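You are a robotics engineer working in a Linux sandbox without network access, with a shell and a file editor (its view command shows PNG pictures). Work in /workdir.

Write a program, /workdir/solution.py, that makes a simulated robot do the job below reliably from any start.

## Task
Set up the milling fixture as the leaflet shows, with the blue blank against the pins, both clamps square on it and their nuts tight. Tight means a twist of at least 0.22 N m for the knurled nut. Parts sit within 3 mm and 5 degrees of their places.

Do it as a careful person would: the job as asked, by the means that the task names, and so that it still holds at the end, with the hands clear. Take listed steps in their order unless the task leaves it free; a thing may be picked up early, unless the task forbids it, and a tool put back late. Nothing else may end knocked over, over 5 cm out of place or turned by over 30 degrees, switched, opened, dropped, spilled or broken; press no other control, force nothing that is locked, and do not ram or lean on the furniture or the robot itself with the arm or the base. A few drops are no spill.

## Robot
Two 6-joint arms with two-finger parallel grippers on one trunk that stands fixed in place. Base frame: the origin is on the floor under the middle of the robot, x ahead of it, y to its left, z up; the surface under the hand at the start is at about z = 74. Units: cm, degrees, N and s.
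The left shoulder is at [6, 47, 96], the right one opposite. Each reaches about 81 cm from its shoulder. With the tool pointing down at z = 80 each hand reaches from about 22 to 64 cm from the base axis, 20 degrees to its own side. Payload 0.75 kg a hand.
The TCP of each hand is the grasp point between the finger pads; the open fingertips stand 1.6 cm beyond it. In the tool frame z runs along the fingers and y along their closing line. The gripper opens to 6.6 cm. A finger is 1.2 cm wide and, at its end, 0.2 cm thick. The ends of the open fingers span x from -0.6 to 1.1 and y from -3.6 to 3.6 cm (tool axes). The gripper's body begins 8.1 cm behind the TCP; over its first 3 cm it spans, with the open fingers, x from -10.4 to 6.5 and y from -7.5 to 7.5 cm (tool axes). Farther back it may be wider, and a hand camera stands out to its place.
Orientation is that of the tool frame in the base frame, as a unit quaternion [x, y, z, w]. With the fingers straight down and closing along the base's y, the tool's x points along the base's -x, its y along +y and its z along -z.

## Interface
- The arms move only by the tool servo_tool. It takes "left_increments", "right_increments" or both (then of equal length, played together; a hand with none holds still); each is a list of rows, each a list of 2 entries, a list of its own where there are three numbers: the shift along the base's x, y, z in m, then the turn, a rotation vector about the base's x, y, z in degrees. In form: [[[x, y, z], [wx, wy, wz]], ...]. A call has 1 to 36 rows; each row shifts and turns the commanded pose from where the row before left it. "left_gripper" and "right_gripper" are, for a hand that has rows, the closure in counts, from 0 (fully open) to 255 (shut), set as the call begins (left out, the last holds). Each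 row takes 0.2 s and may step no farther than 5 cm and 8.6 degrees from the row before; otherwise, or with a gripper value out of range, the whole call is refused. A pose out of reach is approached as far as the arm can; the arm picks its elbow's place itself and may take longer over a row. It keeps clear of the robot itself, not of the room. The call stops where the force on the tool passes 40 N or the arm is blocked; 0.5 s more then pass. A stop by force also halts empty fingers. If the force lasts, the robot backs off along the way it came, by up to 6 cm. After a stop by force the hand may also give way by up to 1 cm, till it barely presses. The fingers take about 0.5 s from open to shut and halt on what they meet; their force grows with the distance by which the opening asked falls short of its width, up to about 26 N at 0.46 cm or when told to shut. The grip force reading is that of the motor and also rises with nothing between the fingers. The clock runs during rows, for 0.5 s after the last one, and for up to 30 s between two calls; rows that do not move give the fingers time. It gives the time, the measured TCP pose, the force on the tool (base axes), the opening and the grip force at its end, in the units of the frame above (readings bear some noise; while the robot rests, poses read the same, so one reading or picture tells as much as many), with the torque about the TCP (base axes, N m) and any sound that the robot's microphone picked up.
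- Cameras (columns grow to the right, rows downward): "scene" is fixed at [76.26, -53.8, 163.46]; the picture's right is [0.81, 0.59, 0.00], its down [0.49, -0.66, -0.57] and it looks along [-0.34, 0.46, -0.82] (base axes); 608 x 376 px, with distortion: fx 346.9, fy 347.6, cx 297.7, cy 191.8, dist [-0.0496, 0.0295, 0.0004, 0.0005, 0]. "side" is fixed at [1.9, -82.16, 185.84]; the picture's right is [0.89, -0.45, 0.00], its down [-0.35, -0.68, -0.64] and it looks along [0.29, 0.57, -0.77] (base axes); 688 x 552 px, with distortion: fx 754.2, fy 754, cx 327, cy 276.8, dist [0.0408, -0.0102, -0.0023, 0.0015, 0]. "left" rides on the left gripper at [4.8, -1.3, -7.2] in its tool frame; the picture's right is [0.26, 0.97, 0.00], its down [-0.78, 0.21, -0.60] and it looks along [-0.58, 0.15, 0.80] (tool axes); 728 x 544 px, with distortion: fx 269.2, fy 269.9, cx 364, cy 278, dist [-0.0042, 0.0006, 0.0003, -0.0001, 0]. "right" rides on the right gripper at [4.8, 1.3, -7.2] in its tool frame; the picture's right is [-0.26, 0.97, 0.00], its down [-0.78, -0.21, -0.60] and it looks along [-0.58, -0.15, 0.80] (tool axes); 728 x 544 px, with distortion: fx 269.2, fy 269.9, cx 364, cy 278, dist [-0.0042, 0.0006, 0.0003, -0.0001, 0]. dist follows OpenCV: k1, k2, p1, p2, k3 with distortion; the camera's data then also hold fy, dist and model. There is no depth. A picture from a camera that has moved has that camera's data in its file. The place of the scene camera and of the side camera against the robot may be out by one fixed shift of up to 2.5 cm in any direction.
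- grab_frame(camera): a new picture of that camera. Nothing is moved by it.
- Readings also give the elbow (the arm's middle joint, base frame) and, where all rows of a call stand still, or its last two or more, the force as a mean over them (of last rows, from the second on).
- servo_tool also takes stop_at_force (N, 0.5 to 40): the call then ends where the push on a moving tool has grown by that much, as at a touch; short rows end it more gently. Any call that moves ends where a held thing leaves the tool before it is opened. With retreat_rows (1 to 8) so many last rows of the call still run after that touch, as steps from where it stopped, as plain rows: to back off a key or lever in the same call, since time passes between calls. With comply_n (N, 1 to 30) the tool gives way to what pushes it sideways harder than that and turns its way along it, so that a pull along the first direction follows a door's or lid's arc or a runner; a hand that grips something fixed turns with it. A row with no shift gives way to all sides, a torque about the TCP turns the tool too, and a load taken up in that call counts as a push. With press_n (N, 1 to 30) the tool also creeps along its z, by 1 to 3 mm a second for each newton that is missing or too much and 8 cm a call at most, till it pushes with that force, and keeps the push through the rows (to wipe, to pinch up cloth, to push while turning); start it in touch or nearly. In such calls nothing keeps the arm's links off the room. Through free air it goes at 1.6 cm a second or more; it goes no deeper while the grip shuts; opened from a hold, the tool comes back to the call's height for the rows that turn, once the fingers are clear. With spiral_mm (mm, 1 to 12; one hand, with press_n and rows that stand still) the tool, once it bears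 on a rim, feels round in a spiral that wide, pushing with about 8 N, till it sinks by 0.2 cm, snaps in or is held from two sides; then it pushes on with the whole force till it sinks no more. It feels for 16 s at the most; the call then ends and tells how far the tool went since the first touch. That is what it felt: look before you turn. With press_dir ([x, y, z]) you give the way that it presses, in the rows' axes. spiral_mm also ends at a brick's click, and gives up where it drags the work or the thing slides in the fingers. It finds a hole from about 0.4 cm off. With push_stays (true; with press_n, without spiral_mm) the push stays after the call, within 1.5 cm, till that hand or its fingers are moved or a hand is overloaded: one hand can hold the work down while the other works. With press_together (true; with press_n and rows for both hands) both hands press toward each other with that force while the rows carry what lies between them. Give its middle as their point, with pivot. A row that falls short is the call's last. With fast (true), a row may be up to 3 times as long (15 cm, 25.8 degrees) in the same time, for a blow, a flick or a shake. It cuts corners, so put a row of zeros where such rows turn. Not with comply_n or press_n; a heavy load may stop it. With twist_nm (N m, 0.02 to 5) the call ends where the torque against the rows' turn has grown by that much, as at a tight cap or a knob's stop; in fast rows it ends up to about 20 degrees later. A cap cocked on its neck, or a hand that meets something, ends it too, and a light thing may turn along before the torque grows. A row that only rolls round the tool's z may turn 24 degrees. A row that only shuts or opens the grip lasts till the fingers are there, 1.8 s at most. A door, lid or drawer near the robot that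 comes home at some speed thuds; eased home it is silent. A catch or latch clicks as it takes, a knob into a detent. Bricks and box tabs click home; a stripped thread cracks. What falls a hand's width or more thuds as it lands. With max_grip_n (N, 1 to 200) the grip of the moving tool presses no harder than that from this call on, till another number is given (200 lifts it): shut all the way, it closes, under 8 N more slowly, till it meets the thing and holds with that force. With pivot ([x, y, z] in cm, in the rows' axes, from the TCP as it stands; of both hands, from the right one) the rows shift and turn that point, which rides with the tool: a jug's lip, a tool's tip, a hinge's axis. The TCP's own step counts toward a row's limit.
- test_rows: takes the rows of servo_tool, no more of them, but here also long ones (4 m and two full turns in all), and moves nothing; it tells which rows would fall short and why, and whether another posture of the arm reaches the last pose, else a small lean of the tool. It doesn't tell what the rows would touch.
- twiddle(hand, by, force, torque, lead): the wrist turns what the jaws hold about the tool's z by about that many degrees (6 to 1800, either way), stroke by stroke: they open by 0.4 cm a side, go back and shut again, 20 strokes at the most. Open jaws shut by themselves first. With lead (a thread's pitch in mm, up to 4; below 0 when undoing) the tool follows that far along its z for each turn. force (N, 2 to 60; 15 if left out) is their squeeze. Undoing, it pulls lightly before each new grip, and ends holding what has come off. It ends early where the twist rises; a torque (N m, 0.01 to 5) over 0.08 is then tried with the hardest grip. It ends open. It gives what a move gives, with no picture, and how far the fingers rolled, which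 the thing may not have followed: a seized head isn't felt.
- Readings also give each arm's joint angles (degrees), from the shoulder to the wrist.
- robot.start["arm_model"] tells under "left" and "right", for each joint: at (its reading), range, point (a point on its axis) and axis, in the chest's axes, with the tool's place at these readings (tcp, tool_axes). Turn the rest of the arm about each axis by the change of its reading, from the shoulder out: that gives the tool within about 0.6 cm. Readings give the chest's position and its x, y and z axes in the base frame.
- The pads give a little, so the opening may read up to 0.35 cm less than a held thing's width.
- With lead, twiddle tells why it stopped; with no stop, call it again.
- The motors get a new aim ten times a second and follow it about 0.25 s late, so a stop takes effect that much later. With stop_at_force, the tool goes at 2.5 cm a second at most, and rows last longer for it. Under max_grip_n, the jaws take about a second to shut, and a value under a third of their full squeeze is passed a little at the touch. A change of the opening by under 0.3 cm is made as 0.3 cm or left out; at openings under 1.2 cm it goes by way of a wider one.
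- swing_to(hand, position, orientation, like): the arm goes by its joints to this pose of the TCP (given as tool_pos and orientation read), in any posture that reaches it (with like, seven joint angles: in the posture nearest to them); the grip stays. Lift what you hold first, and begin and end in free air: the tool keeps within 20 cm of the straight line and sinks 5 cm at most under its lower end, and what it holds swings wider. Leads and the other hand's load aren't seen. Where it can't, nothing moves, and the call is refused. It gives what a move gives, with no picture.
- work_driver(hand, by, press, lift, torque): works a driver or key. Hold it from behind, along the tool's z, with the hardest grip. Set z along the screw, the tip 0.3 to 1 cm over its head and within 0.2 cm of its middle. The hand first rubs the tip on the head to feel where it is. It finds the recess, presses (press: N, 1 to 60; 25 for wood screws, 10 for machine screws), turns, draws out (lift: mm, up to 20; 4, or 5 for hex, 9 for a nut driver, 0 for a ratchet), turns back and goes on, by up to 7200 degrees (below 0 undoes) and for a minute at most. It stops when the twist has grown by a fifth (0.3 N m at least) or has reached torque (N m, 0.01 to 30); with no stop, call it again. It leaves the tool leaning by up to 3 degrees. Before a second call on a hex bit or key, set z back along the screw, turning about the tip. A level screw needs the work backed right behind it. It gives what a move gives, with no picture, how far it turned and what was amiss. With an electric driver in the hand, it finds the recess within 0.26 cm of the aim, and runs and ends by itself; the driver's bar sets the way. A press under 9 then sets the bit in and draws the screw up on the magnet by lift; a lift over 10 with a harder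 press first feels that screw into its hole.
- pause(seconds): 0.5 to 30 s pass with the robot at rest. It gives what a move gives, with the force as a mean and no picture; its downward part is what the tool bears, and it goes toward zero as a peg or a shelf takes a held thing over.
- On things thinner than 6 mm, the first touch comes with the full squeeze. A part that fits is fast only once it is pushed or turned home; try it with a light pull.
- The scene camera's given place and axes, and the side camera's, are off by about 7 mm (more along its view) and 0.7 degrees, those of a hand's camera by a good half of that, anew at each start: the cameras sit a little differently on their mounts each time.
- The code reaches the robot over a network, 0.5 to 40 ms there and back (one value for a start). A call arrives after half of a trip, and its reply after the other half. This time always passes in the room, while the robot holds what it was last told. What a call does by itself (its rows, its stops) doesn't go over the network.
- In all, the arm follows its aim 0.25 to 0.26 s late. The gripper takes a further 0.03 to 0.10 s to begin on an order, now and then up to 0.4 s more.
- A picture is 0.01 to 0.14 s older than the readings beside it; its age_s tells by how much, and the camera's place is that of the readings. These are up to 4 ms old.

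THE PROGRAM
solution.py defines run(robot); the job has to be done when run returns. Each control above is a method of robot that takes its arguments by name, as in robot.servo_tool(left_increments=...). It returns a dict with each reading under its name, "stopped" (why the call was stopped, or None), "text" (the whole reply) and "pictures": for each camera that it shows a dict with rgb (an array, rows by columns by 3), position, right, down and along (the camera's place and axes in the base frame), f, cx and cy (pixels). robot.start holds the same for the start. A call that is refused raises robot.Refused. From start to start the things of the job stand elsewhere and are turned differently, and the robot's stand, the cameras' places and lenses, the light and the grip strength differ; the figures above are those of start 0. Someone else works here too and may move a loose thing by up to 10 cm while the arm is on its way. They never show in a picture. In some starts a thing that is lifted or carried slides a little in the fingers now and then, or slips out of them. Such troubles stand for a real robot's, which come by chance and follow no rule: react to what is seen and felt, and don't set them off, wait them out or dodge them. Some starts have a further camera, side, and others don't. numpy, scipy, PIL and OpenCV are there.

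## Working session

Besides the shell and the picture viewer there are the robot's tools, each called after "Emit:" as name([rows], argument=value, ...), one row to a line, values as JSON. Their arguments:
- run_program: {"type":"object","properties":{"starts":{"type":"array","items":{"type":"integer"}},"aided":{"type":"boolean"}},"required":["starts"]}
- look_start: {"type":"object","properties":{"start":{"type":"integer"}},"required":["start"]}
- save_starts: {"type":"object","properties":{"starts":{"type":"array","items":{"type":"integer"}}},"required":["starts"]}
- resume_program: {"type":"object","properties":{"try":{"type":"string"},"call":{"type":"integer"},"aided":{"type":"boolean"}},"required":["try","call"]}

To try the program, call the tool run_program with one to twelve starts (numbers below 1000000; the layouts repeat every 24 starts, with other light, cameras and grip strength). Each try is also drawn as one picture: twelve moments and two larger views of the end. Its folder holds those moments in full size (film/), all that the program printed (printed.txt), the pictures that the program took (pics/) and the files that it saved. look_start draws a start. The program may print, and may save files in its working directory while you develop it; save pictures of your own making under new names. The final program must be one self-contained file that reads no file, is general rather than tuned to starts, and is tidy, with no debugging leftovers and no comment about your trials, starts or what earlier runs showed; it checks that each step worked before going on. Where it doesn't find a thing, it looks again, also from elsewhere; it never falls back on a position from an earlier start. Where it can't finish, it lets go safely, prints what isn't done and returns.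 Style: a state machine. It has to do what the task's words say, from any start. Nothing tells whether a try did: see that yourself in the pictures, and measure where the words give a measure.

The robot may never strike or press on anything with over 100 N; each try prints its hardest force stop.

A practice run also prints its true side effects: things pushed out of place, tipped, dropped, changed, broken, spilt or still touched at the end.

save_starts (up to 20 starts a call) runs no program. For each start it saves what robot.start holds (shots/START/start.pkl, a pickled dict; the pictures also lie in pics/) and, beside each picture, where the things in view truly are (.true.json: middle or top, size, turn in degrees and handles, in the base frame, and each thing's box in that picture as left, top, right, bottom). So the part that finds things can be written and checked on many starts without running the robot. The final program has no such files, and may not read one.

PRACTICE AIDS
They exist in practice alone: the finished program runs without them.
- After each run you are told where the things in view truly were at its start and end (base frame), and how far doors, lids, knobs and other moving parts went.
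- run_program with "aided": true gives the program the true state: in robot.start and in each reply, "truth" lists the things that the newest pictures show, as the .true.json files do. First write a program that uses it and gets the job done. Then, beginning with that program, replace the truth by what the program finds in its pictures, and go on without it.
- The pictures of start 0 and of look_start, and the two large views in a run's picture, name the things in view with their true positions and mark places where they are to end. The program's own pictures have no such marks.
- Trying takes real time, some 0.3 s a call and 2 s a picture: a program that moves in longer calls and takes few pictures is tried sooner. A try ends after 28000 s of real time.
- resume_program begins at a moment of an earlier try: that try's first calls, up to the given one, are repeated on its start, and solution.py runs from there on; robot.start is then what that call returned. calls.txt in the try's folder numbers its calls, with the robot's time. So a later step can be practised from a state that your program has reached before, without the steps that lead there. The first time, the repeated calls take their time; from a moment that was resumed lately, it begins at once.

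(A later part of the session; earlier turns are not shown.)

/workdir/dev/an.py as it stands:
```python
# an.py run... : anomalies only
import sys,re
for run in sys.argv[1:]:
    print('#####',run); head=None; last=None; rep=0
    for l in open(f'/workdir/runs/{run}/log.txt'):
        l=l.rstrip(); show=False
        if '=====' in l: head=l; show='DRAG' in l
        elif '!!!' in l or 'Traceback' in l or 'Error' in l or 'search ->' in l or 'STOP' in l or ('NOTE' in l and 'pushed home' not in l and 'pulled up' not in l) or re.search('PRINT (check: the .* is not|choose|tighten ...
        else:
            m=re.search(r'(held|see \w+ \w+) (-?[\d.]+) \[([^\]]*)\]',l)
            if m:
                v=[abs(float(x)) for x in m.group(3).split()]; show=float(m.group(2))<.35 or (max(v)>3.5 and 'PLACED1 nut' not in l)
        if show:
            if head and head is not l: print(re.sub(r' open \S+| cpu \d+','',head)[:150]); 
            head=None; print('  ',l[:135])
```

View /tmp/m.png

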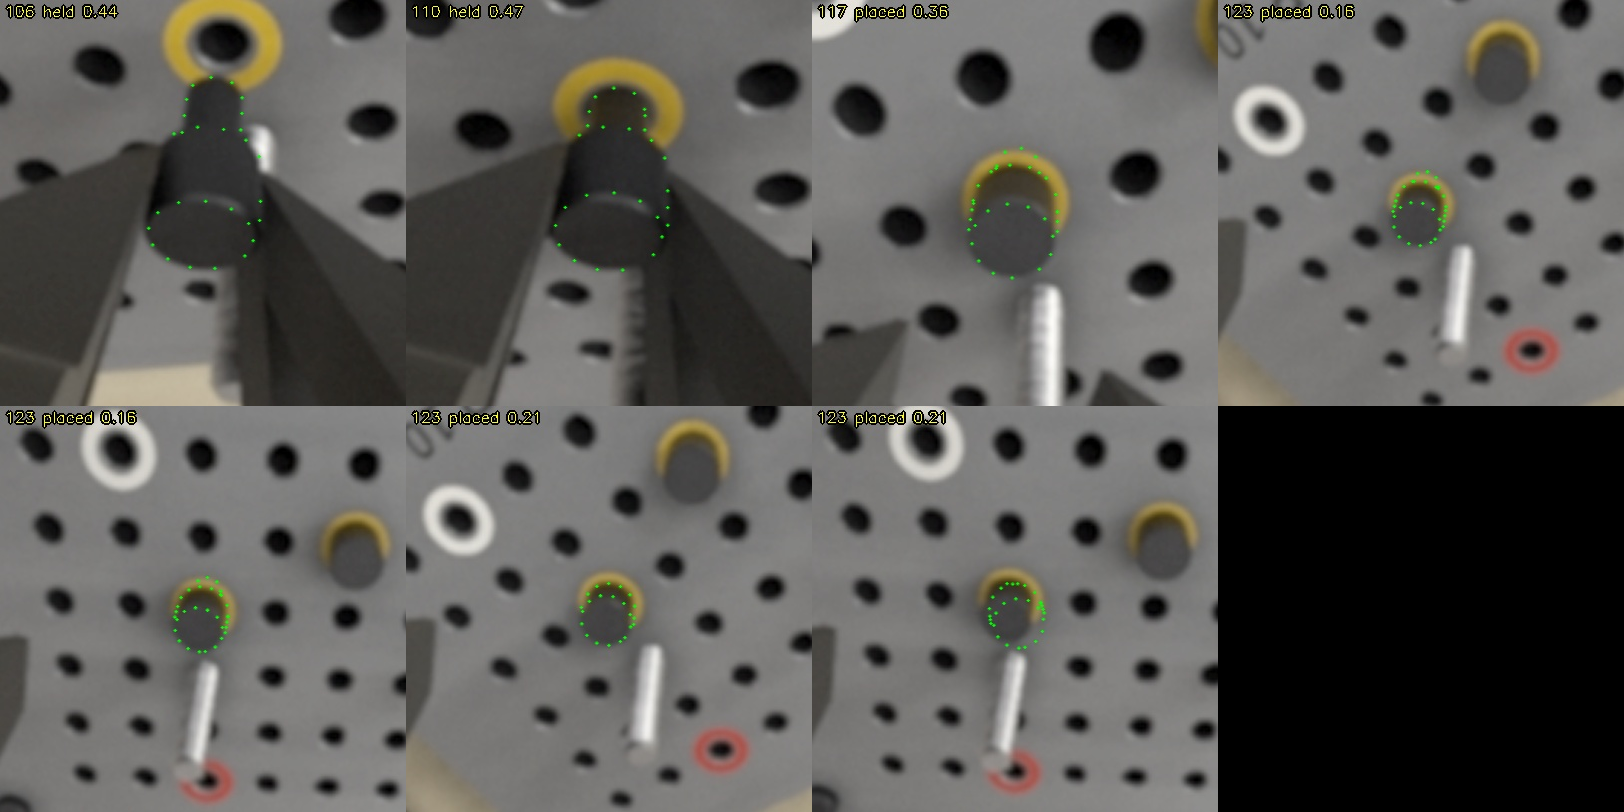

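```bash
cd /workdir; cat src/30_shapes.py; cat src/40_world.py
```

```text
# ---------------------------------------------------------------- shapes

def circle(radius, height, count=24):
    angles = (np.arange(count) + 0.5) * 2 * np.pi / count
    return np.c_[radius * np.cos(angles), radius * np.sin(angles), np.full(count, height)]


def box(xs, ys, zs):
    return np.array(list(itertools.product(xs, ys, zs)), float)


def rectangle(xs, ys, height):
    return box(xs, ys, [height])[[0, 1, 3, 2]]


def between(start, end, spacing):
    count = max(1, round(np.linalg.norm(np.subtract(end, start)) / spacing))
    return start + np.subtract(end, start) * ((np.arange(count) + 0.5) / count)[:, None]


class Shape:
    """A body made of convex solids, with the edges by which a camera knows it."""

    def __init__(self, spacing=0.2):
        self.spacing = spacing
        self.solids, self.barrels = [], []
        self.corners, self.points, self.tangents = np.zeros((3, 0, 3))

    def solid(self, corners):
        self.solids.append(np.unique(ConvexHull(corners).equations.round(3), axis=0))
        self.corners = np.vstack([self.corners, corners])
        self.middle = (self.corners.min(axis=0) + self.corners.max(axis=0)) / 2
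        self.radius = np.linalg.norm(self.corners - self.middle, axis=1).max()
        return self

    def edges(self, starts, ends):
        for start, end in zip(starts, ends):
            points = between(start, end, self.spacing)
            self.points = np.vstack([self.points, points])
            self.tangents = np.vstack([self.tangents, np.tile(unit(end - start), (len(points), 1))])
        return self

    def loop(self, corners):
        return self.edges(corners, np.roll(corners, -1, axis=0))

    def rim(self, radius, height):
        return self.loop(circle(radius, height, max(16, round(2 * np.pi * radius / self.spacing))))

    def barrel(self, radius, bottom, top):
        self.barrels.append((radius, between([0, 0, bottom], [0, 0, top], self.spacing)))
        return self.solid(np.vstack([circle(radius, bottom, 16), circle(radius, top, 16)]))

    def cap(self, radius, top, bevel):
        """The chamfered end of a barrel."""
        rings = [circle(radius, top - 0.5, 16), circle(radius, top - bevel, 16), circle(radius - bevel, top, 16)]
        return self.solid(np.vstack(rings)).rim(radius - bevel, top)

    def prism(self, near, far):
        return self.solid(np.vstack([near, far])).loop(near).loop(far).edges(near, far)

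    def block(self, xs, ys, zs):
        return self.prism(rectangle(xs, ys, zs[0]), rectangle(xs, ys, zs[1]))

    def skin(self):
        """Points on the body that anything running into it would meet."""
        sides = [axis[::2] + offset for radius, axis in self.barrels for offset in circle(radius, 0, 8)]
        return np.vstack([self.points[::2], *sides])

    def distance(self, points):
        """How far points in the shape's frame lie outside it, at the least."""
        return np.min([(points @ planes[:, :3].T + planes[:, 3]).max(axis=-1) for planes in self.solids], axis=0)

    def hides(self, points, eye, margin):
        """Which points lie behind the shape, grown by a margin; all in the shape's frame."""
        hidden = np.zeros(len(points), bool)
        for planes in self.solids:
            gap = points @ planes[:, :3].T + planes[:, 3] - margin
            slope = (eye - points) @ planes[:, :3].T
            cross = -gap / np.where(slope == 0, 1e-9, slope)
            enter = np.where(slope < 0, cross, 0).max(axis=1).clip(min=0)
            hidden |= enter < np.where(slope >= 0, cross, 1).min(axis=1).clip(max=1)
        return hidden

    def outline(self, eye):
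        """Points and directions of the edges and silhouettes seen from an eye; all in the shape's frame."""
        points, tangents = [self.points], [self.tangents]
        for radius, axis in self.barrels:
            turn = np.arccos(min(1, radius / max(np.hypot(*eye[:2]), 1e-6)))
            for angle in np.arctan2(eye[1], eye[0]) + np.array([turn, -turn]):
                points.append(axis + radius * np.array([np.cos(angle), np.sin(angle), 0]))
                tangents.append(np.tile(UP, (len(axis), 1)))
        points, tangents = np.vstack(points), np.vstack(tangents)
        seen = ~self.hides(points, eye, -0.015) & (np.abs((unit(eye - points) * tangents).sum(axis=1)) < 0.97)
        return points[seen], tangents[seen]


SHANK, HEAD_RADIUS, SHANK_RADIUS = 1.4, 0.7, 0.39


def peg_shape(length, bevel):
    tip, neck = 0.12, SHANK + 0.04
    shape = Shape(0.16).barrel(SHANK_RADIUS, tip, neck).barrel(HEAD_RADIUS, neck, length - bevel)
    return shape.rim(SHANK_RADIUS, tip).rim(HEAD_RADIUS, neck).cap(HEAD_RADIUS, length, bevel)


def nut_shape():
    """A knurled disc on a hub."""
    shape = Shape(0.25).barrel(0.9, 0, 0.58).barrel(1.51, 0.58, 1.64)
    return shape.cap(1.51, 1.7, 0.06).rim(1.51, 0.58).rim(0.48, 1.7)


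def clamp_shape():
    """A strap clamp, its slot on the z axis and its nose toward -x."""
    side = np.array([[-2.8, 0, 0], [5.2, 0, 0], [5.2, 0, 1.2], [-1.5, 0, 1.2], [-2.8, 0, 0.5]])
    slot = circle(0.475, 1.2, 16)
    slot[:, 0] += 0.25 * np.sign(slot[:, 0])
    return Shape(0.25).prism(side - [0, 1.2, 0], side + [0, 1.2, 0]).loop(slot)


def finger_shape(side):
    """A finger, its pad in the plane y = 0."""
    shape = Shape(0.5)
    sections = [rectangle(xs, side * np.array(ys), z) for xs, ys, z in (
        ((-0.2, 0.95), (0, 0.2), 1.6), ((-2.2, 2.15), (0.5, 2.5), -4.0), ((-2.6, 3.3), (0.6, 2.9), -5.2),
        ((-2.0, 3.0), (0.7, 2.9), -7.3))]
    for near, far in zip(sections, sections[1:]):
        shape.prism(near, far)
    return shape


def plate_shape():
    shape = Shape(0.5).block((-8, 8), (-12, 12), (-PLATE_HEIGHT, 0))
    for corner in box((-6.7, 6.7), (-10.7, 10.7), [0]):
        shape.prism(corner + circle(0.7, 0, 8), corner + circle(0.7, 0.7, 8))
    return shape


def board_shape():
    shape = Shape(0.5).block((-6, 6), (-2.5, 2.5), (0, 0.8))
    for x in (-3, 3):
        shape.solid(np.vstack([circle(0.8, 0.8, 8), circle(0.8, 1.7, 8)]) + [x, 0, 0])
    return shape


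def leaflet_shape():
    """A sheet that leans back from its foot on the y axis, with the base under it."""
    sheet = np.array([[0, -21, 0.3], [0, 21, 0.3], [14.1, 21, 26.7], [14.1, -21, 26.7]])
    shape = Shape(0.8).solid(np.vstack([sheet, rectangle((0, 19.5), (-21, 21), 0)])).loop(sheet)
    shape.skin = np.vstack([between(a, b, 2) for a, b in zip(between(*sheet[:2], 2), between(*sheet[:1:-1], 2))])
    return shape


def palm_shape():
    """The gripper behind its fingers: rail, camera, bracket and motor."""
    shape = Shape().solid(box((-3, 3.5), (-7.5, 7.5), (-11, -7.3))).solid(box((3.5, 6.8), (-3, 3), (-11, -6.3)))
    return shape.solid(box((-10.4, 0), (-3, 3), (-15, -9))).solid(box((-4.5, 5), (-4.5, 4.5), (-24, -11)))


SHAPES = {
    "button": peg_shape(2.6, 0.06),
    "pin": peg_shape(3.6, 0.2),
    "post": peg_shape(3.8, 0.06),
    "blank": Shape(0.4).block((-1.9, 1.9), (-7.5, 7.5), (0, 1.2)),
    "clamp": clamp_shape(),
    "washer": Shape().barrel(1.1, 0, 0.4).rim(1.1, 0.38).rim(1.1, 0.02).rim(0.44, 0.38),
    "nut": nut_shape(),
    "stud": Shape().barrel(0.39, 0, 4.85).rim(0.39, 4.85),
    "stand": Shape(0.7).block((-7, 7), (-7.5, 7.5), (0, 2.2)),
    "board": board_shape(),
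    "plate": plate_shape(),
    "leaflet": leaflet_shape(),
}
FINGERS, PALM = {side: finger_shape(side) for side in (1, -1)}, palm_shape()


def fingers_at(tool, opening):
    return [(FINGERS[side], tool @ frame([0, side * opening / 2, 0])) for side in FINGERS]


# ---------------------------------------------------------------- fitting shapes to pictures

def edge_field(view):
    """Per pixel, how clear an edge runs through it, as a vector at twice the angle of the edge's normal."""
    if view.field is None:
        tone = np.log(cv2.GaussianBlur(view.rgb.astype(np.float32), (0, 0), 0.8) + 25)
        tone += 4 * (tone - tone.mean(axis=2, keepdims=True))
        dx, dy = cv2.Sobel(tone, -1, 1, 0, scale=1 / 8), cv2.Sobel(tone, -1, 0, 1, scale=1 / 8)
        doubled = np.stack([(dx * dx - dy * dy).mean(axis=2), 2 * (dx * dy).mean(axis=2)], axis=-1)
        size = np.linalg.norm(doubled, axis=2) + 1e-9
        ridge = np.maximum(np.sqrt(size) - 0.9 * cv2.GaussianBlur(np.sqrt(size), (0, 0), 2.0), 0)
        view.field = doubled * (ridge / (ridge + 0.008) / size)[..., None]
    return view.field


def in_sight(view, points, bodies):
    """Which points are in the picture and hidden neither by the hand's fingers nor by the given bodies."""
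    pixels = view.project(points)
    seen = np.all((pixels > 4) & (pixels < np.array(view.rgb.shape[1::-1]) - 5), axis=1)
    seen &= (points - view.eye) @ view.pose[:3, 2] > 2
    way = unit(points.mean(axis=0) - view.eye)
    spread = np.linalg.norm(points - points.mean(axis=0), axis=1).max()
    for shape, pose in [*view.fingers, *bodies]:
        if np.linalg.norm(np.cross(carry(pose, shape.middle) - view.eye, way)) < shape.radius + spread:
            back = inverse(pose)
            seen &= ~shape.hides(carry(back, points + 0.15 * unit(view.eye - points)), carry(back, view.eye), 0.04)
    return seen


class Trace:
    """A shape's outline in a picture, and how it moves when the shape does."""

    def __init__(self, view, shape, pose, bodies=()):
        self.view = view
        points, tangents = shape.outline(carry(inverse(pose), view.eye))
        points, tangents = carry(pose, points), tangents @ pose[:3, :3].T
        seen = in_sight(view, points, bodies)
        self.points, self.share = points[seen], seen.mean()
        self.pixels = view.project(self.points)
        self.along = unit(view.project(self.points + 0.01 * tangents[seen]) - self.pixels)
        self.normals = self.along[:, ::-1] * [1, -1]

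    def motion(self, freedoms, pivot):
        """Pixels moved per unit of each freedom: freedom by point by axis."""
        moved = self.points + 0.01 * (freedoms[:, None, :3] + np.cross(freedoms[:, None, 3:], self.points - pivot))
        return (self.view.project(moved) - self.pixels) / 0.01

    def support(self, pixels):
        """How well edges in the picture bear out each point, from -1 to 1."""
        x, y = self.normals.T
        return (sample(edge_field(self.view), pixels, 0) * np.stack([x * x - y * y, 2 * x * y], axis=1)).sum(axis=-1)

    def steps(self, offsets):
        """The change of colour across the outline, at offsets along its normals."""
        across = np.r_[offsets - 0.6, offsets + 0.6][:, None, None] * self.normals[:, None, None]
        along = np.array([-1.0, 0, 1.0])[:, None] * self.along[:, None, None]
        colours = sample(self.view.rgb.astype(np.float32), self.pixels[:, None, None] + across + along, 0).mean(axis=2)
        step = np.linalg.norm(colours[:, :len(offsets)] - colours[:, len(offsets):], axis=-1)
        return step / (step.max(axis=1, keepdims=True) + 0.06 * (colours.mean(axis=(1, 2))[:, None] + 25))


def traces_of(shape, pose, views, bodies):
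    return [trace for trace in (Trace(view, shape, pose, bodies) for view in views) if len(trace.points) >= 8]


def support_of(traces):
    return np.concatenate([trace.support(trace.pixels) for trace in traces]).mean() if traces else 0.0


def moved(pose, step, pivot):
    return frame(pivot + step[:3], rot(step[3:])) @ shifted(pose, -pivot)


def search(shape, pose, views, freedoms, bodies=(), pivot=None):
    """The best supported pose within one unit of each freedom (a row of shift and turn)."""
    pivot = carry(pose, shape.middle) if pivot is None else pivot
    traces = traces_of(shape, pose, views, bodies)
    if not traces:
        return pose
    motions = [trace.motion(freedoms, pivot) for trace in traces]
    counts = np.max([np.linalg.norm(motion, axis=2).mean(axis=1) for motion in motions], axis=0) / 1.2
    counts = np.ceil(counts / max(1, (np.prod(2 * counts + 1) / 4000) ** (1 / len(counts)))).astype(int)
    grid = np.array(list(itertools.product(*[np.linspace(-1, 1, 2 * count + 1) for count in counts])))
    total = sum(trace.support(trace.pixels + np.tensordot(grid, motion, 1)).sum(axis=1)
                for trace, motion in zip(traces, motions))
    total = total / sum(len(trace.points) for trace in traces) - 0.02 * (grid ** 2).sum(axis=1)
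    return moved(pose, grid[total.argmax()] @ freedoms, pivot)


def refine(shape, pose, views, freedoms, bodies=(), pivot=None):
    """Fit a pose that is right to about two pixels; gives it with its support."""
    pivot = carry(pose, shape.middle) if pivot is None else pivot
    offsets, total = np.arange(-3.5, 3.6, 0.5), np.zeros(len(freedoms))
    for width in (1.5, 1.0):
        traces = traces_of(shape, pose, views, bodies)
        if not traces:
            return pose, 0.0
        design = np.vstack([(trace.motion(freedoms, pivot) * trace.normals).sum(axis=2).T for trace in traces])
        steps = np.vstack([trace.steps(offsets) for trace in traces]) ** 3
        change = np.zeros(len(freedoms))
        for _ in range(10):
            weights = steps * np.exp(-0.5 * ((offsets - (design @ change)[:, None]) / width) ** 2)
            mass = weights.sum(axis=1) + 1e-9
            weighted = design.T * mass / (mass + 0.5)
            change = np.linalg.solve(weighted @ design + 8 * np.eye(len(change)),
                                     weighted @ (weights @ offsets / mass) - 8 * total)
        pose, total = moved(pose, change @ freedoms, pivot), total + change
    return pose, support_of(traces_of(shape, pose, views, bodies))


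def fit_shape(shape, pose, views, coarse, fine, bodies, pivot=None):
    """Search within coarse freedoms and refine within fine ones; a long shape is also tried along its length."""
    def fit_from(start):
        for span in (1, 0.35):
            start = search(shape, start, views, coarse * span, bodies, pivot)
        return refine(shape, start, views, fine, bodies, pivot)

    best, sizes = fit_from(pose), np.ptp(shape.corners, axis=0)
    if sizes.max() > 3 * np.median(sizes):
        along = np.r_[3.5 * best[0][:3, sizes.argmax()], 0, 0, 0]
        other = fit_from(search(shape, best[0], views, along[None], bodies))
        best = other if other[1] > best[1] + 0.03 else best
    return best


def level_freedoms(shift, turn=0.0, rise=0.0):
    sizes = np.array([shift, shift, rise, 0, 0, turn])
    return np.diag(sizes)[sizes > 0]

# ---------------------------------------------------------------- the world as known

PEGS = ("button", "pin", "post")
HEIGHTS = {"button": 2.6, "pin": 3.6, "post": 3.8, "blank": 1.2, "clamp": 1.2, "washer": 0.4, "nut": 1.7}
WIDTHS = {"button": 1.4, "pin": 1.4, "post": 1.4, "blank": 3.8, "clamp": 2.4, "washer": 2.2, "nut": 3.0}
MASSES = {"blank": 0.5, "clamp": 0.17, "nut": 0.07}
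PERIODS = {"blank": np.pi, "clamp": 2 * np.pi}
CLAMP_SEAT, WASHER_SEAT, NUT_SEAT, STUD_HEIGHT = 2.4, 3.6, 4.0, 4.9


@dataclass(eq=False)
class Thing:
    kind: str
    pose: np.ndarray

    @property
    def shape(self):
        return SHAPES[self.kind]

    @property
    def middle(self):
        return carry(self.pose, self.shape.middle)


def overlap(one, other):
    """Whether two things would take up the same room; a shank in a hole or a ring on a stud does not count."""
    def within(a, b):
        corners = a.shape.corners[a.shape.corners[:, 2] > (SHANK - 0.1 if a.kind in PEGS else -9)]
        core = carry(a.pose, corners.mean(axis=0) + 0.6 * (corners - corners.mean(axis=0)))
        return (b.shape.distance(carry(inverse(b.pose), core)) < 0).any()

    return "stud" not in (one.kind, other.kind) and (within(one, other) or within(other, one))


@dataclass(eq=False)
class Place:
    """Where a part is to rest; so far above that it meets the rim of a hole or stud, and so far it is let go."""
    pose: np.ndarray
    entry: float = 0.0
    release: float = 0.0
    hole: int = -1


def on_axis(part, place, share=0.7):
    return np.linalg.norm((part.pose - place.pose)[:2, 3]) < 0.3 * share


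def sits(part, place, share=0.57):
    """Whether a part rests in a place, within a share of the 3 mm and 5 degrees that the job allows."""
    off = inverse(place.pose) @ part.pose
    turn = wrap(np.arctan2(off[1, 0], off[0, 0]), PERIODS[part.kind]) if part.kind in PERIODS else 0
    return on_axis(part, place, share) and abs(off[2, 3]) < 0.25 and abs(turn) < 5 * DEG * share


def in_hole(plate, hole):
    return Place(plate @ frame(HOLES[hole] - SHANK * UP), SHANK, 0.35, hole)


def leaflet_steps(plate):
    """The kinds of part in the leaflet's order, each with its place."""
    steps = [(kind, in_hole(plate, hole))
             for kind, holes in zip(PEGS, (BUTTON_HOLES, PIN_HOLES, POST_HOLES)) for hole in holes]
    steps.append(("blank", Place(plate @ frame([-2.4, -0.2, 1.2]))))
    for kind, height, release in (("clamp", CLAMP_SEAT, 0.0), ("washer", WASHER_SEAT, 0.62), ("nut", NUT_SEAT, 0.5)):
        steps += [(kind, Place(plate @ frame(HOLES[hole] + height * UP), STUD_HEIGHT - height, release))
                  for hole in STUD_HOLES]
    return steps


class World:
    """The bench and the things on it."""

    def __init__(self, plate):
        self.plate, self.bench = plate, plate[2, 3] - PLATE_HEIGHT
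        self.things = [Thing("plate", plate), *[Thing("stud", plate @ frame(HOLES[hole])) for hole in STUD_HOLES]]
        self.outline = None

    def margin(self, point):
        """How far within the bench's edge a point lies."""
        return cv2.pointPolygonTest(self.outline, (float(point[0]), float(point[1])), True)

    def occupied(self, thing):
        return any(overlap(thing, other) for other in self.things)

    def bodies(self, *left_out):
        return [(thing.shape, thing.pose) for thing in self.things if thing not in left_out]

    def of_kind(self, *kinds):
        return [thing for thing in self.things if thing.kind in kinds]


class Surroundings:
    """The bodies near one place, ready for many questions about clearance."""

    def __init__(self, bodies, place, reach=26):
        near = [(shape, pose) for shape, pose in bodies if shape.distance(carry(inverse(pose), place)) < reach]
        self.points = np.vstack([np.zeros((0, 3)), *[carry(pose, shape.skin) for shape, pose in near]])
        self.large = [(shape, inverse(pose)) for shape, pose in near if shape.radius > 3]

    def gap(self, shape, pose):
        local = carry(inverse(pose), self.points)
        low, high = shape.corners.min(axis=0) - 2, shape.corners.max(axis=0) + 2
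        local = local[np.all((local > low) & (local < high), axis=1)]
        corners = carry(pose, shape.corners)
        gaps = [other.distance(carry(back, corners)).min() for other, back in self.large]
        return min(2.0, shape.distance(local).min(initial=2.0), *gaps)

    def hand_gap(self, tool, *openings):
        """The least gap of the fingers at some openings, or that of the palm less a margin."""
        fingers = [finger for opening in openings for finger in fingers_at(tool, opening)]
        return min(self.gap(PALM, tool) - 0.3, *[self.gap(*finger) for finger in fingers])
```

```bash
cd /workdir; cat src/55_handle.py src/57_screw.py; cat dev/hook.py; cat dev/build.sh
```

```text
# ---------------------------------------------------------------- handling

HOVER = 3.2
ROUTES = ((13.5, 0), (16, 0), (14, 6), (18, 6), (16, 13), (21, 13))


class Hand:
    """An arm at work in the world, and the part that it holds."""

    def __init__(self, arm, world):
        self.arm, self.world = arm, world
        self.part = self.grasp = None
        self.span = 0.0

    @property
    def held_pose(self):
        return self.arm.pose @ self.grasp

    def clearance(self, path):
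        """The least gap between the hand, with what it holds, and everything else."""
        tools = [self.arm.pose_at(q) for q in path]
        around = Surroundings(self.world.bodies(self.part), tools[0][:3, 3], np.inf)
        gaps = [around.hand_gap(tool, self.arm.width) for tool in tools]
        if self.part:
            gaps += [around.gap(self.part.shape, tool @ self.grasp) for tool in tools]
        return min(*gaps, *[tool[2, 3] - self.world.bench - 9 for tool in tools])

    def travel(self, goal, **options):
        """Go up, over everything and down to a pose."""
        arm, routes = self.arm, []
        arm.trim = np.zeros(3)
        for height, back in ROUTES:
            height += self.world.bench
            corners = [arm.raised(arm.pose, height), arm.raised(arm.pose, height, back),
                       arm.raised(goal, height, back), arm.raised(goal, height), goal]
            path, last, gap = [arm.q], arm.pose, 0
            for leg, corner in enumerate(corners):
                if leg in (2, 4) or np.abs(twist(last, corner)).max() > 0.3:
                    rows = arm.way(path[-1], corner, 4.0 if leg == 2 else 3.0, leg != 2)
                    gap = self.clearance(rows) if leg == 2 else gap
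                    path, last = path + rows, corner
            routes.append((gap, path[1:]))
            if gap > 1.6:
                break
        arm.follow(max(routes, key=lambda route: route[0])[1], **options)

    def lift(self, height):
        arm = self.arm
        arm.line(arm.raised(arm.pose, min(arm.pose[2, 3] + height, self.world.bench + 17)), free=False)

    def park(self):
        parked = posted(self.arm, PARKED)
        if np.linalg.norm(self.arm.pose[:3, 3] - parked[:3, 3]) > 3:
            self.travel(parked)

    def look(self, target):
        """A picture; where it shows the plate, the arm's place is corrected by it near a target point."""
        view = self.arm.look()
        if np.linalg.norm(target - self.world.plate[:3, 3]) < 14:
            found = sight_plate(view, self.world.plate, view.pose, 7, (0.15, 0.3 * DEG))
            if found is not None:
                self.arm.trim = self.arm.trim + carry(found[0] @ inverse(view.pose), target) - target
        return self.arm.place(view)

    def take(self, part, tool, span):
        """Go down round a part and grip it."""
        arm = self.arm
        arm.line(tool, 1.0)
        arm.settle(tool, 0.13)
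        arm.grip(0)
        self.part, self.grasp, self.span = part, inverse(arm.pose) @ part.pose, span
        if not span:
            self.grasp[1, 3] -= carry(self.grasp, part.shape.middle)[1]
        if not self.holds():
            raise Trouble(f"the fingers missed the {part.kind}")
        arm.load = MASSES.get(part.kind, 0.02)

    def holds(self):
        if self.part is None:
            return False
        return self.arm.width > 0.5 if self.span else -0.45 < self.arm.width - WIDTHS[self.part.kind] < 0.25

    def let_go(self, opening):
        self.arm.grip(opening)
        self.part, self.arm.load = None, 0.0

    def measure_grasp(self, view):
        """See how the part sits between the fingers."""
        if not self.holds():
            raise Trouble(f"the {self.part.kind} has left the fingers")
        if self.span:
            return
        before = view.tool @ self.grasp
        pose, support = fit_held(self.part.shape, before, view, self.world.bodies(self.part))
        if support < 0.28:
            raise Trouble(f"the {self.part.kind} is not seen between the fingers")
        self.grasp = inverse(view.tool) @ pose
        if np.linalg.norm(twist(before, pose)[3:]) > 12 * DEG:
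            raise Trouble(f"the {self.part.kind} has turned in the fingers")

    def tool_for(self, pose, like):
        """The tool's pose, near a given one, that brings the held part to a pose."""
        now = inverse(pose) @ like @ self.grasp
        turn = np.arctan2(now[1, 0] - now[0, 1], now[0, 0] + now[1, 1])
        if self.part.kind in PERIODS:
            turn -= wrap(turn, PERIODS[self.part.kind])
        return pose @ frame(rotation=rot_z(turn)) @ inverse(self.grasp)

    def bring(self, pose, pace=0.8, free=False):
        self.arm.line(self.tool_for(pose, self.arm.pose), pace, free=free)

    def align(self, pose):
        """Look, and correct the held part's pose in free air."""
        self.measure_grasp(self.look(pose[:3, 3]))
        tool = self.tool_for(pose, self.arm.pose)
        if np.abs(twist(self.arm.pose, tool) / np.repeat([0.3, 2 * DEG], 3)).max() > 1:
            self.arm.line(tool, 0.8)
        self.arm.settle(tool, [0.07, 0.07, 0.25])

    def above(self, place):
        return self.held_pose[2, 3] - place.pose[2, 3]

    def enter(self, place):
        """Get the held part into its hole or over its stud: by aim, and failing that by feel."""
        kind, over = self.part.kind, place.entry + 0.8
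        for attempt in range(4):
            self.align(shifted(place.pose, over * UP))
            self.bring(shifted(place.pose, (place.entry - 0.55) * UP), 0.5)
            if kind == "nut":
                self.measure_grasp(self.look(place.pose[:3, 3]))
                if self.has_entered(place, -0.08, 0.16 + 0.08 * attempt):
                    return
            else:
                if not self.has_entered(place, 0.25) and (attempt > 1 or kind == "washer"):
                    self.feel_in(4)
                if self.has_entered(place, 0.25):
                    self.measure_grasp(self.look(place.pose[:3, 3]))
                    if self.has_entered(place, 0.15, 0.5) and self.sinks(place):
                        return
            self.arm.line(shifted(self.arm.pose, (over - self.above(place)) * UP), free=False)
        raise Trouble(f"the {kind} did not go in")

    def feel_in(self, width):
        """Feel for the hole or stud in a spiral, then lift the fingers off whatever they have come to press on."""
        self.arm.press(5, spiral_mm=width)
        self.arm.line(shifted(self.arm.pose, 0.4 * UP), 0.5, free=False)

    def has_entered(self, place, depth, aside=np.inf):
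        """Whether the held part is in by some depth, and no more than so far aside."""
        return self.above(place) < place.entry - depth and np.linalg.norm((self.held_pose - place.pose)[:2, 3]) < aside

    def sinks(self, place):
        """Lower a part that has entered to the height at which it is let go; tells whether it gets there."""
        low = place.release + 0.35 if place.release else place.entry
        if self.above(place) > low:
            self.bring(shifted(place.pose, place.release * UP))
        if self.above(place) > low:
            self.feel_in(3)
        return self.above(place) <= low

    def lay(self, pose, exactly):
        """Lower the held part until it bears on what is under it."""
        if exactly:
            self.bring(shifted(pose, 0.4 * UP))
            self.arm.settle(self.tool_for(shifted(pose, 0.4 * UP), self.arm.pose), [0.12, 0.12, 0.4])
        self.arm.load = 0.0
        self.bring(shifted(pose, -(0.1 if exactly else 0.3) * UP), 0.5)

    def push_home(self, place, opening):
        """Slide the held blank along the side pins to the end pin, let go, and push it flush with one finger."""
        arm = self.arm
        axes = place.pose[:3, :3]
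        arm.push(self.tool_for(place.pose @ frame([0, -0.5, 0]), arm.pose), axes @ [-3, 0, -1])
        for force in (6, 9, 12):
            arm.push(self.tool_for(place.pose, arm.pose), axes @ [-3, force, -2])
            if carry(inverse(place.pose), self.held_pose[:3, 3])[1] > -0.05:
                break
        arm.get_in_step()
        centred = self.tool_for(place.pose, arm.pose)
        self.let_go(opening)
        play = (opening - WIDTHS["blank"]) / 2
        for push in ([-play - 0.8, 0.6, 0], [-0.1, 0, 0]):
            arm.line(shifted(centred, axes @ push), 0.5, free=False)

    def set_down(self, spots):
        """Lower the held part onto the first free spot that the arm reaches, and let it go."""
        arm, part = self.arm, self.part
        for spot, lean in itertools.product(spots, (0, 25 * DEG)):
            tool = tool_frame(spot, arm.bearing(spot), lean)
            lowest = min(carry(pose, shape.corners)[:, 2].min()
                         for shape, pose in [(part.shape, tool @ self.grasp), *fingers_at(tool, arm.width)])
            tool = shifted(tool, (spot[2] - lowest) * UP)
            around = Surroundings(self.world.bodies(part), spot)
            if strain(arm, tool) < 2 and min(around.hand_gap(tool, arm.width + 1),
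                                             around.gap(part.shape, tool @ self.grasp)) > 1:
                self.travel(shifted(tool, HOVER * UP))
                arm.line(tool, 0.8, free=False)
                break
        part.pose = self.held_pose
        self.let_go(arm.width + 1)
        self.lift(HOVER)

# ---------------------------------------------------------------- screwing

STROKE_STEP, NUT_OPENING, PITCH = 7.5 * DEG, 4.2, 0.125
TIGHT = 0.26  # N m, with a margin over the 0.22 that the job asks for


class Wrench:
    """One arm's hold on a nut, and the longest range of headings through which it turns clockwise about the stud."""

    def __init__(self, world, arm, nut, place, hold):
        self.arm, self.hold = arm, hold
        self.seat, self.height = place.pose[:3, 3], place.entry
        around = Surroundings(world.bodies(nut), self.seat)
        runs, last = [[]], None
        for heading in arm.bearing(self.seat) - np.arange(-20, 21) * STROKE_STEP:
            q = arm.solve(self.tool(heading), -2 * DEG)
            fine = q is not None and around.hand_gap(self.tool(heading, self.height), NUT_OPENING, WIDTHS["nut"]) > 0.3
            if not fine or (last is not None and np.abs(q - last).max() > 22 * DEG):
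                runs.append([])
            if fine:
                runs[-1].append(heading)
            last = q
        self.headings = np.array(max(runs, key=len))

    def tool(self, heading, sink=0.0):
        return frame(self.seat + (self.height - sink) * UP, rot_z(heading)) @ inverse(self.hold)

    @property
    def heading(self):
        bearing = self.arm.bearing(self.seat)
        return bearing + wrap(heading_of(self.arm.pose) - bearing)

    def middle(self, count):
        """So many headings from the middle of the range."""
        return self.headings[max(0, (len(self.headings) - count) // 2):][:count]

    def turn(self, heading, sink=0.0, **options):
        """Turn about the stud to a heading; tells whether the turn went through."""
        count = int(abs(heading - self.heading) / STROKE_STEP) + 1
        path = [self.arm.need(self.tool(step, sink)) for step in np.linspace(self.heading, heading, count + 1)[1:]]
        try:
            self.arm.follow(path, free=False, **options)
        except Stopped:
            return False
        return True

    def go_back(self, heading):
        """Open the fingers and turn back, raised so that they stay off the clamp."""
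        self.turn(self.heading, -0.6, **self.arm.opened(NUT_OPENING))
        if not self.turn(heading, -0.5):
            raise Trouble("the open fingers met something by the nut")

    def grip(self, heading, sink=0.0):
        self.arm.settle(self.tool(heading, sink), [0.12, 0.12, 0.2])
        self.arm.grip(0)
        if abs(self.arm.width - WIDTHS["nut"]) > 0.4:
            raise Trouble("the fingers missed the nut")

    def short_stroke(self, heading):
        """The torques that the wrist reads over a stroke too short for the nut to work out of the fingers."""
        torques = []
        for step in (8, 16, 24):
            if self.turn(heading - step * DEG):
                torques.append(self.arm.torque)
        return torques or [0.0]

    def pull_up(self):
        """Work the nut tight, till the pads slip on its knurl; gives the highest twist beyond the wrist's friction."""
        starts = self.middle(8)[:4]
        self.go_back(starts[0])
        idle, most = np.mean(self.short_stroke(starts[0])), 0.0
        for count in range(10):
            start = starts[count % len(starts)]
            self.go_back(start)
            self.grip(start)
            most = max(most, max(self.short_stroke(start)) - idle)
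            if (count >= 1 and most < 0.12) or (count >= 4 and most > TIGHT):
                break
        return most

# ---- development only: logging hooks
def desc(T):
    return f"{T[:3,3].round(2)} h{np.arctan2(-T[0,1],T[1,1])/DEG:.0f} l{np.arctan2(-T[2,0],-T[2,2])/DEG:.0f}"
def wrapfn(owner,name,after=None,before=None):
    f=getattr(owner,name) if owner else globals()[name]
    def g(*a,**k):
        b=before(*a,**k) if before else None
        r=f(*a,**k)
        if after: after(r,b,*a,**k)
        return r
    setattr(owner,name,g) if owner else globals().__setitem__(name,g)
LAST={}
def hook():
    def st(name):
        f=getattr(Job,name)
        def g(job):
            try:
                if name in('choose','thread','tighten','recover','search','inspect'): save(job)
            except Exception as e: log('SAVE FAILED',e)
            t0=time.process_time()
            try: r=f(job)
            except Trouble as e: log('!!! TROUBLE',name,e); raise
            if name=='choose' and r is State.PICK: p=job.plan; log('=====',len(job.seated),job.part.kind,job.part.middle,p.arm.side,f'cost {p.cost:.1f} open {p.opening:.1f}/{p.leaving:.1f}','pick',desc(p.pick),'drop',desc(p.drop),'' if p.place is job.step[1] else 'RELAY',f'cpu {time.process_time()-t0:.0f}')
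            elif name=='choose' and r is State.DRAG: p=job.plan; log('===== DRAG',job.part.kind,job.part.middle,p.arm.side,p.cost,desc(p.start),p.stroke)
            elif name in('survey','search'): log(name,'->',r.name,job.world.plate[:3,3],[(t.kind,*t.middle.round(1).tolist()) for t in job.world.things[3:] if t not in job.seated and (name=='survey' or t.kind==job.step[0])])
            elif name in('recover','finish','drag','tighten','inspect') or r is State.SEARCH: log(name,'->',r.name)
            return r
        setattr(Job,name,g)
    for s in State:
        if s.name!='DONE': st(s.name.lower())
    wrapfn(Arm,'look',lambda v,b,a:(setattr(v,'n',REC.n),LAST.update(view=v)))
    def la(r,b,job,part):
        v=LAST['view']; s=LAST['support']; t=twist(b,part.pose); log(' see',job.state.name,part.kind,f'{s:.2f}',mm(t[:3]),f'{t[5]/DEG:.1f}','trim',mm(job.hand.arm.trim))
        draw(v,[(part.shape,part.pose)],part.middle,half=70 if part.shape.radius<3 else 200,scale=2.9 if part.shape.radius<3 else 1.015,text=f'{job.state.name} {s:.2f}')
    wrapfn(Job,'look_again',la,lambda job,part:part.pose)
    def fp(r,b,part,place,views,bodies):
        t=twist(place.pose,part.pose); log(' see',f'PLACED{len(views)}',part.kind,f'{r:.2f}',mm(t[:3]),f'{t[5]/DEG:.1f}')
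        for v in views[:2]: draw(v,[(part.shape,part.pose)],part.middle,half=70 if part.shape.radius<3 else 200,scale=2.9 if part.shape.radius<3 else 1.015,text=f'placed {r:.2f}')
    wrapfn(None,'fit_placed',fp); wrapfn(None,'fit_cocked',fp)
    wrapfn(None,'find_on_top',lambda r,b,w,v,k,base:log(' NOTE on top',base.kind,[t.middle for t in r],f'cpu {time.process_time()-b:.0f}'),lambda *a:time.process_time())
    wrapfn(None,'fit_shape',lambda r,b,*a,**k:LAST.update(support=r[1],fits=LAST.get('fits',[])[-12:]+[r[1]]))
    wrapfn(None,'fit_held',lambda r,b,*a,**k:LAST.update(held=r[1]))
    def tn(r,b,w,h,sink=0,**k):
        if "twist_nm" in k or sink>0: log(' turn',w.arm.side,f'{b/DEG:.0f}>{h/DEG:.0f} at {w.heading/DEG:.0f} height {w.height:.2f}',w.arm.torque,w.arm.width,mm(((w.arm.pose@w.hold)[:3,3]-w.seat)@w.arm.pose[:3,:3])[:2],'' if r else w.arm.link.reading['stopped'][:60])
    wrapfn(Wrench,'turn',tn,lambda w,*a,**k:w.heading)
    wrapfn(Wrench,'short_stroke',lambda r,b,w,h:log(' short',r,w.arm.width,w.arm.link.reading[w.arm.side+'_gripper_force']))
    wrapfn(Wrench,'pull_up',lambda r,b,w:log(' NOTE pulled up',float(r),desc(w.arm.pose),'arc',len(w.headings)*7.5))
    wrapfn(Hand,'set_down',lambda r,b,h,s:log(' NOTE set down',desc(h.arm.pose)))
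    f=Hand.measure_grasp
    def mg(h,v):
        b=h.grasp; LAST['fits']=[]; LAST['held']=0
        try: f(h,v)
        finally:
            t=twist(b,h.grasp); s=LAST['held']; log(' held',f'{s:.2f}',mm(carry(h.grasp@inverse(b),FINGERTIP)-FINGERTIP),(t[3:]/DEG).round(1),'trim',mm(h.arm.trim),'w',h.arm.width,[round(float(x),2) for x in LAST['fits']] if len(LAST['fits'])>4 or s<.4 else '')
            sh=h.part.shape; draw(v,[(sh,v.tool@h.grasp)],carry(v.tool,FINGERTIP),half=70 if sh.radius<3 else 200,scale=2.9 if sh.radius<3 else 1.015,text=f'held {s:.2f}')
    Hand.measure_grasp=mg
    def off(h,pose): return mm((h.held_pose-pose)[:3,3]),(twist(h.tool_for(pose,h.arm.pose),h.arm.pose)[3:]/DEG).round(1),'F',np.array(h.arm.link.reading[h.arm.side+'_force'])
    wrapfn(Hand,'align',lambda r,b,h,p:log(' aligned',*off(h,p)))
    wrapfn(Hand,'bring',lambda r,b,h,p,*a,**k:log(' brought',*off(h,p)))
    wrapfn(Arm,'push',lambda r,b,a,p,f:log(' pushed',mm((a.pose-p)[:3,3]),(twist(p,a.pose)[3:]/DEG).round(1),'want',f,'F',np.array(a.link.reading[a.side+'_force'])))
    wrapfn(Hand,'enter',lambda r,b,h,p:log(' entered',*off(h,p.pose)))
    wrapfn(Hand,'take',lambda r,b,h,p,t,sp:log(' took'+(' NOTE rough' if sp else ''),mm((carry(h.arm.pose,FINGERTIP)-carry(t,FINGERTIP))@t[:3,:3]),'w',h.arm.width))
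    wrapfn(Hand,'travel',lambda r,b,h,g,**k:log(' at',mm((h.arm.pose-g)[:3,3])) if np.abs((h.arm.pose-g)[:3,3]).max()>.35 else 0)
    wrapfn(Arm,'press',lambda r,b,a,*x,**k:log(' press',mm((a.pose-b)[:3,3]),a.link.reading['stopped'][:60] if a.link.reading['stopped'] else None),lambda a,*x,**k:a.pose)
def go(job):
    globals()['print']=lambda *a:(log('PRINT',*a),a[0].startswith('not done') and not LAST.get('told') and (LAST.update(told=1),builtins.print(*a)))
    try: job.run()
    except Exception as e: log(traceback.format_exc()); builtins.print('CRASH',repr(e)[:100])
def run(robot):
    global REC
    REC=Rec(robot); hook(); go(Job(REC))
#!/bin/bash
# build.sh extra...  -> solution.py
cd /workdir; cat src/*.py "$@" > solution.py; cat src/*.py dev/rec.py dev/t.py > dev/sol.py; python3 -m py_compile solution.py
```

```bash
cd /workdir; grep -h "PLACED1" runs/0{30,32,35,45}_*/log.txt | awk '{k=$5; s=$6; n[k]++; v[k]=v[k]" "s} END{for(k in n) print k, n[k], v[k]}' | python3 -c "
import sys,numpy as np
for l in sys.stdin:
    a=l.split(); x=np.sort(np.array(a[2:],float)); print(a[0],a[1],x[:10],np.median(x))
"; grep -H "PLACED3" runs/0{23,26,30,31,32,35,45}_*/log.txt | grep -E "button|pin|post" | cut -c6-120
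```

```text
nut 794 [0.36 0.39 0.39 0.4  0.4  0.41 0.41 0.42 0.42 0.43] 0.62
washer 50 [0.55 0.56 0.58 0.58 0.58 0.59 0.59 0.6  0.61 0.62] 0.68
pin 75 [0.47 0.49 0.5  0.5  0.51 0.51 0.52 0.52 0.52 0.52] 0.59
blank 40 [0.49 0.54 0.88 0.88 0.89 0.89 0.89 0.89 0.89 0.89] 0.9
clamp 50 [0.66 0.66 0.67 0.68 0.68 0.69 0.69 0.69 0.71 0.71] 0.74
post 58 [0.54 0.56 0.57 0.6  0.61 0.62 0.62 0.63 0.63 0.64] 0.695
button 84 [0.17 0.36 0.36 0.39 0.4  0.41 0.43 0.44 0.44 0.44] 0.53
023_start32/log.txt:[137 231]  see PLACED3 button 0.19 [-0.1 -0.1 -4.7] 0.0
030_start51/log.txt:[141 237]  see PLACED3 button 0.03 [-0.2 -0.   4.2] 0.0
030_start51/log.txt:[141 237]  see PLACED3 button 0.17 [ 1.6 -0.2 11.5] 0.4
031_start54/log.txt:[131 212]  see PLACED3 button 0.49 [ 0.1 -0.1  0.1] 0.0
031_start55/log.txt:[144 282]  see PLACED3 button 0.14 [ 0.   0.1 -5.6] 0.0
031_start55/log.txt:[144 282]  see PLACED3 button 0.29 [-0.5 -1.9 11.6] -0.9
035_start68/log.txt:[128 219]  see PLACED3 button 0.29 [0.1 0.  0.4] 0.0
035_start68/log.txt:[128 219]  see PLACED3 button 0.19 [ 0.1 -0.  10.7] 0.1
045_start77/log.txt:[123 188]  see PLACED3 button 0.16 [-0.  -0.2  0.7] 0.0
045_start77/log.txt:[123 188]  see PLACED3 button 0.21 [ 0.3 -0.2 10.8] -0.6
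```

```bash
cd /workdir; python3 dev/an.py 045_start72 045_start73 045_start74 045_start75 045_start76 045_start78 045_start79 | cut -c1-200
```

```text
##### 045_start72
[166 241] ===== 5 pin [48.52 27.18 75.86] left cost 2.6 pick [48.13 26.79 77.59] h45 l45 drop [ 39.44 -15.56  78.89] h-60 l45 
   [173 258]  held 0.55 [-1.2 -0.   3.7] [ 0.1  6.4 -0.1] trim [ 0.3 -0.2 -0.4] w 1.24
##### 045_start73
   [228 346] ===== DRAG blank [ 70.1  -40.98  74.58] right 1.3 [ 68.67 -46.98  77.  ] h0 l25 [-5.97 -0.56  0.  ]
   [240 370] search -> CHOOSE [55.26 -0.53 76.36] [('blank', 66.2, -41.6, 74.4)]
##### 045_start74
   [190 278] ===== DRAG blank [62.69 -2.34 74.61] right 2.7 [61.85 -8.56 77.03] h35 l32 [-5.99 -0.34  0.  ]
   [193 287]  see DRAG blank 0.71 [ 7.6 28.8 -0.9] 0.8 trim [0. 0. 0.]
   [193 287] ===== DRAG blank [63.45  0.53 74.52] left 19.56 [63.77  6.93 76.9 ] h-35 l42 [-1.66  5.77  0.  ]
   [196 297]  see DRAG blank 0.76 [13.8 40.7  0.7] 1.5 trim [0. 0. 0.]
   [196 297] ===== DRAG blank [64.82  4.6  74.59] left 15.06 [65.1  10.92 77.  ] h-31 l37 [-2.96  8.5   0.  ]
   [208 319] search -> CHOOSE [45.7  10.04 76.41] [('blank', 61.9, 13.2, 74.6)]
   [208 319] ===== DRAG blank [61.85 13.24 74.57] left 1.6 [62.08 19.38 76.99] h-26 l25 [-2.43  5.49  0.  ]
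   [220 342] search -> CHOOSE [45.7  10.04 76.41] [('blank', 59.7, 18.0, 74.4)]
[298 473] ===== 11 washer [ 31.26 -15.73  76.02] left cost 3.9 pick [ 31.13 -15.23  77.41] h-75 l35 drop [46.19 14.04 82.23] h-0 l35 
   [313 502] !!! TROUBLE place the washer has turned in the fingers
##### 045_start75
[144 207] ===== 5 pin [30.08 36.61 74.46] left cost 9.4 pick [29.83 36.68 75.5 ] h-16 l0 drop [31.32  6.32 75.74] h45 l0 RELAY
   [146 214]  see PICK pin 0.61 [-0.2  3.9  2.7] -0.6 trim [0. 0. 0.]
##### 045_start76
##### 045_start78
[66 88] ===== 0 button [41.98 -1.73 76.37] right cost 4.4 pick [42.01 -1.71 78.32] h45 l18 drop [44.03 -5.7  78.61] h30 l18 
   [79 124]  held 0.54 [ 7.9 -0.1 11.9] [  0.  -33.8  -0. ] trim [ 0.3 -0.2 -0. ] w 1.23 [0.37, 0.36, 0.21, 0.42, 0.54, 0.54, 0.4, 0.25, 0
   [79 124] !!! TROUBLE place the button has turned in the fingers
   [82 127]  held 0.56 [-13.3   0.1  -5.5] [-0.1 34.6 -0. ] trim [ 0.1 -0.3  0.1] w 1.23 [0.13, 0.15, 0.19, 0.27, 0.33, 0.5, 0.69, 0.66, 0
   [82 127] !!! TROUBLE recover the button has turned in the fingers
   [91 136]  held 0.34 [ 0.4  0.  -0.8] [ 0.  -0.1 -0. ] trim [ 0.1 -0.4 -0.2] w 1.23 [0.34, 0.34, 0.29, 0.42, 0.44, 0.06, 0.34, 0.35, 0.4
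[356 548] ===== 13 nut [ 37.05 -50.2   74.74] right cost 0.2 pick [ 37.43 -50.2   75.94] h-0 l0 drop [45.89 -5.35 82.9 ] h105 l0 
   [377 580]  see PLACED3 nut 0.63 [ 0.1 -0.1  6.6] 0.0
##### 045_start79
   [273 395] ===== DRAG clamp [ 57.41 -17.82  74.59] right 0.6 [ 57.68 -17.44  76.97] h30 l15 [-2.61 -1.48  0.  ]
   [286 420] search -> CHOOSE [50.02  0.1  76.39] [('clamp', 55.2, -19.1, 74.5)]
[303 446] ===== 11 washer [ 39.96 -23.04  76.  ] right cost 4.1 pick [ 39.51 -22.79  77.4 ] h-30 l35 drop [50.56  3.85 82.2 ] h30 l35 
   [316 470] !!! TROUBLE place the washer has turned in the fingers
   [323 480]  NOTE set down [34.08 -0.89 79.62] h59 l0
   [329 489] search -> CHOOSE [50.02  0.1  76.39] [('washer', 39.2, -29.0, 76.0), ('washer', 33.6, -1.5, 74.2)]
```

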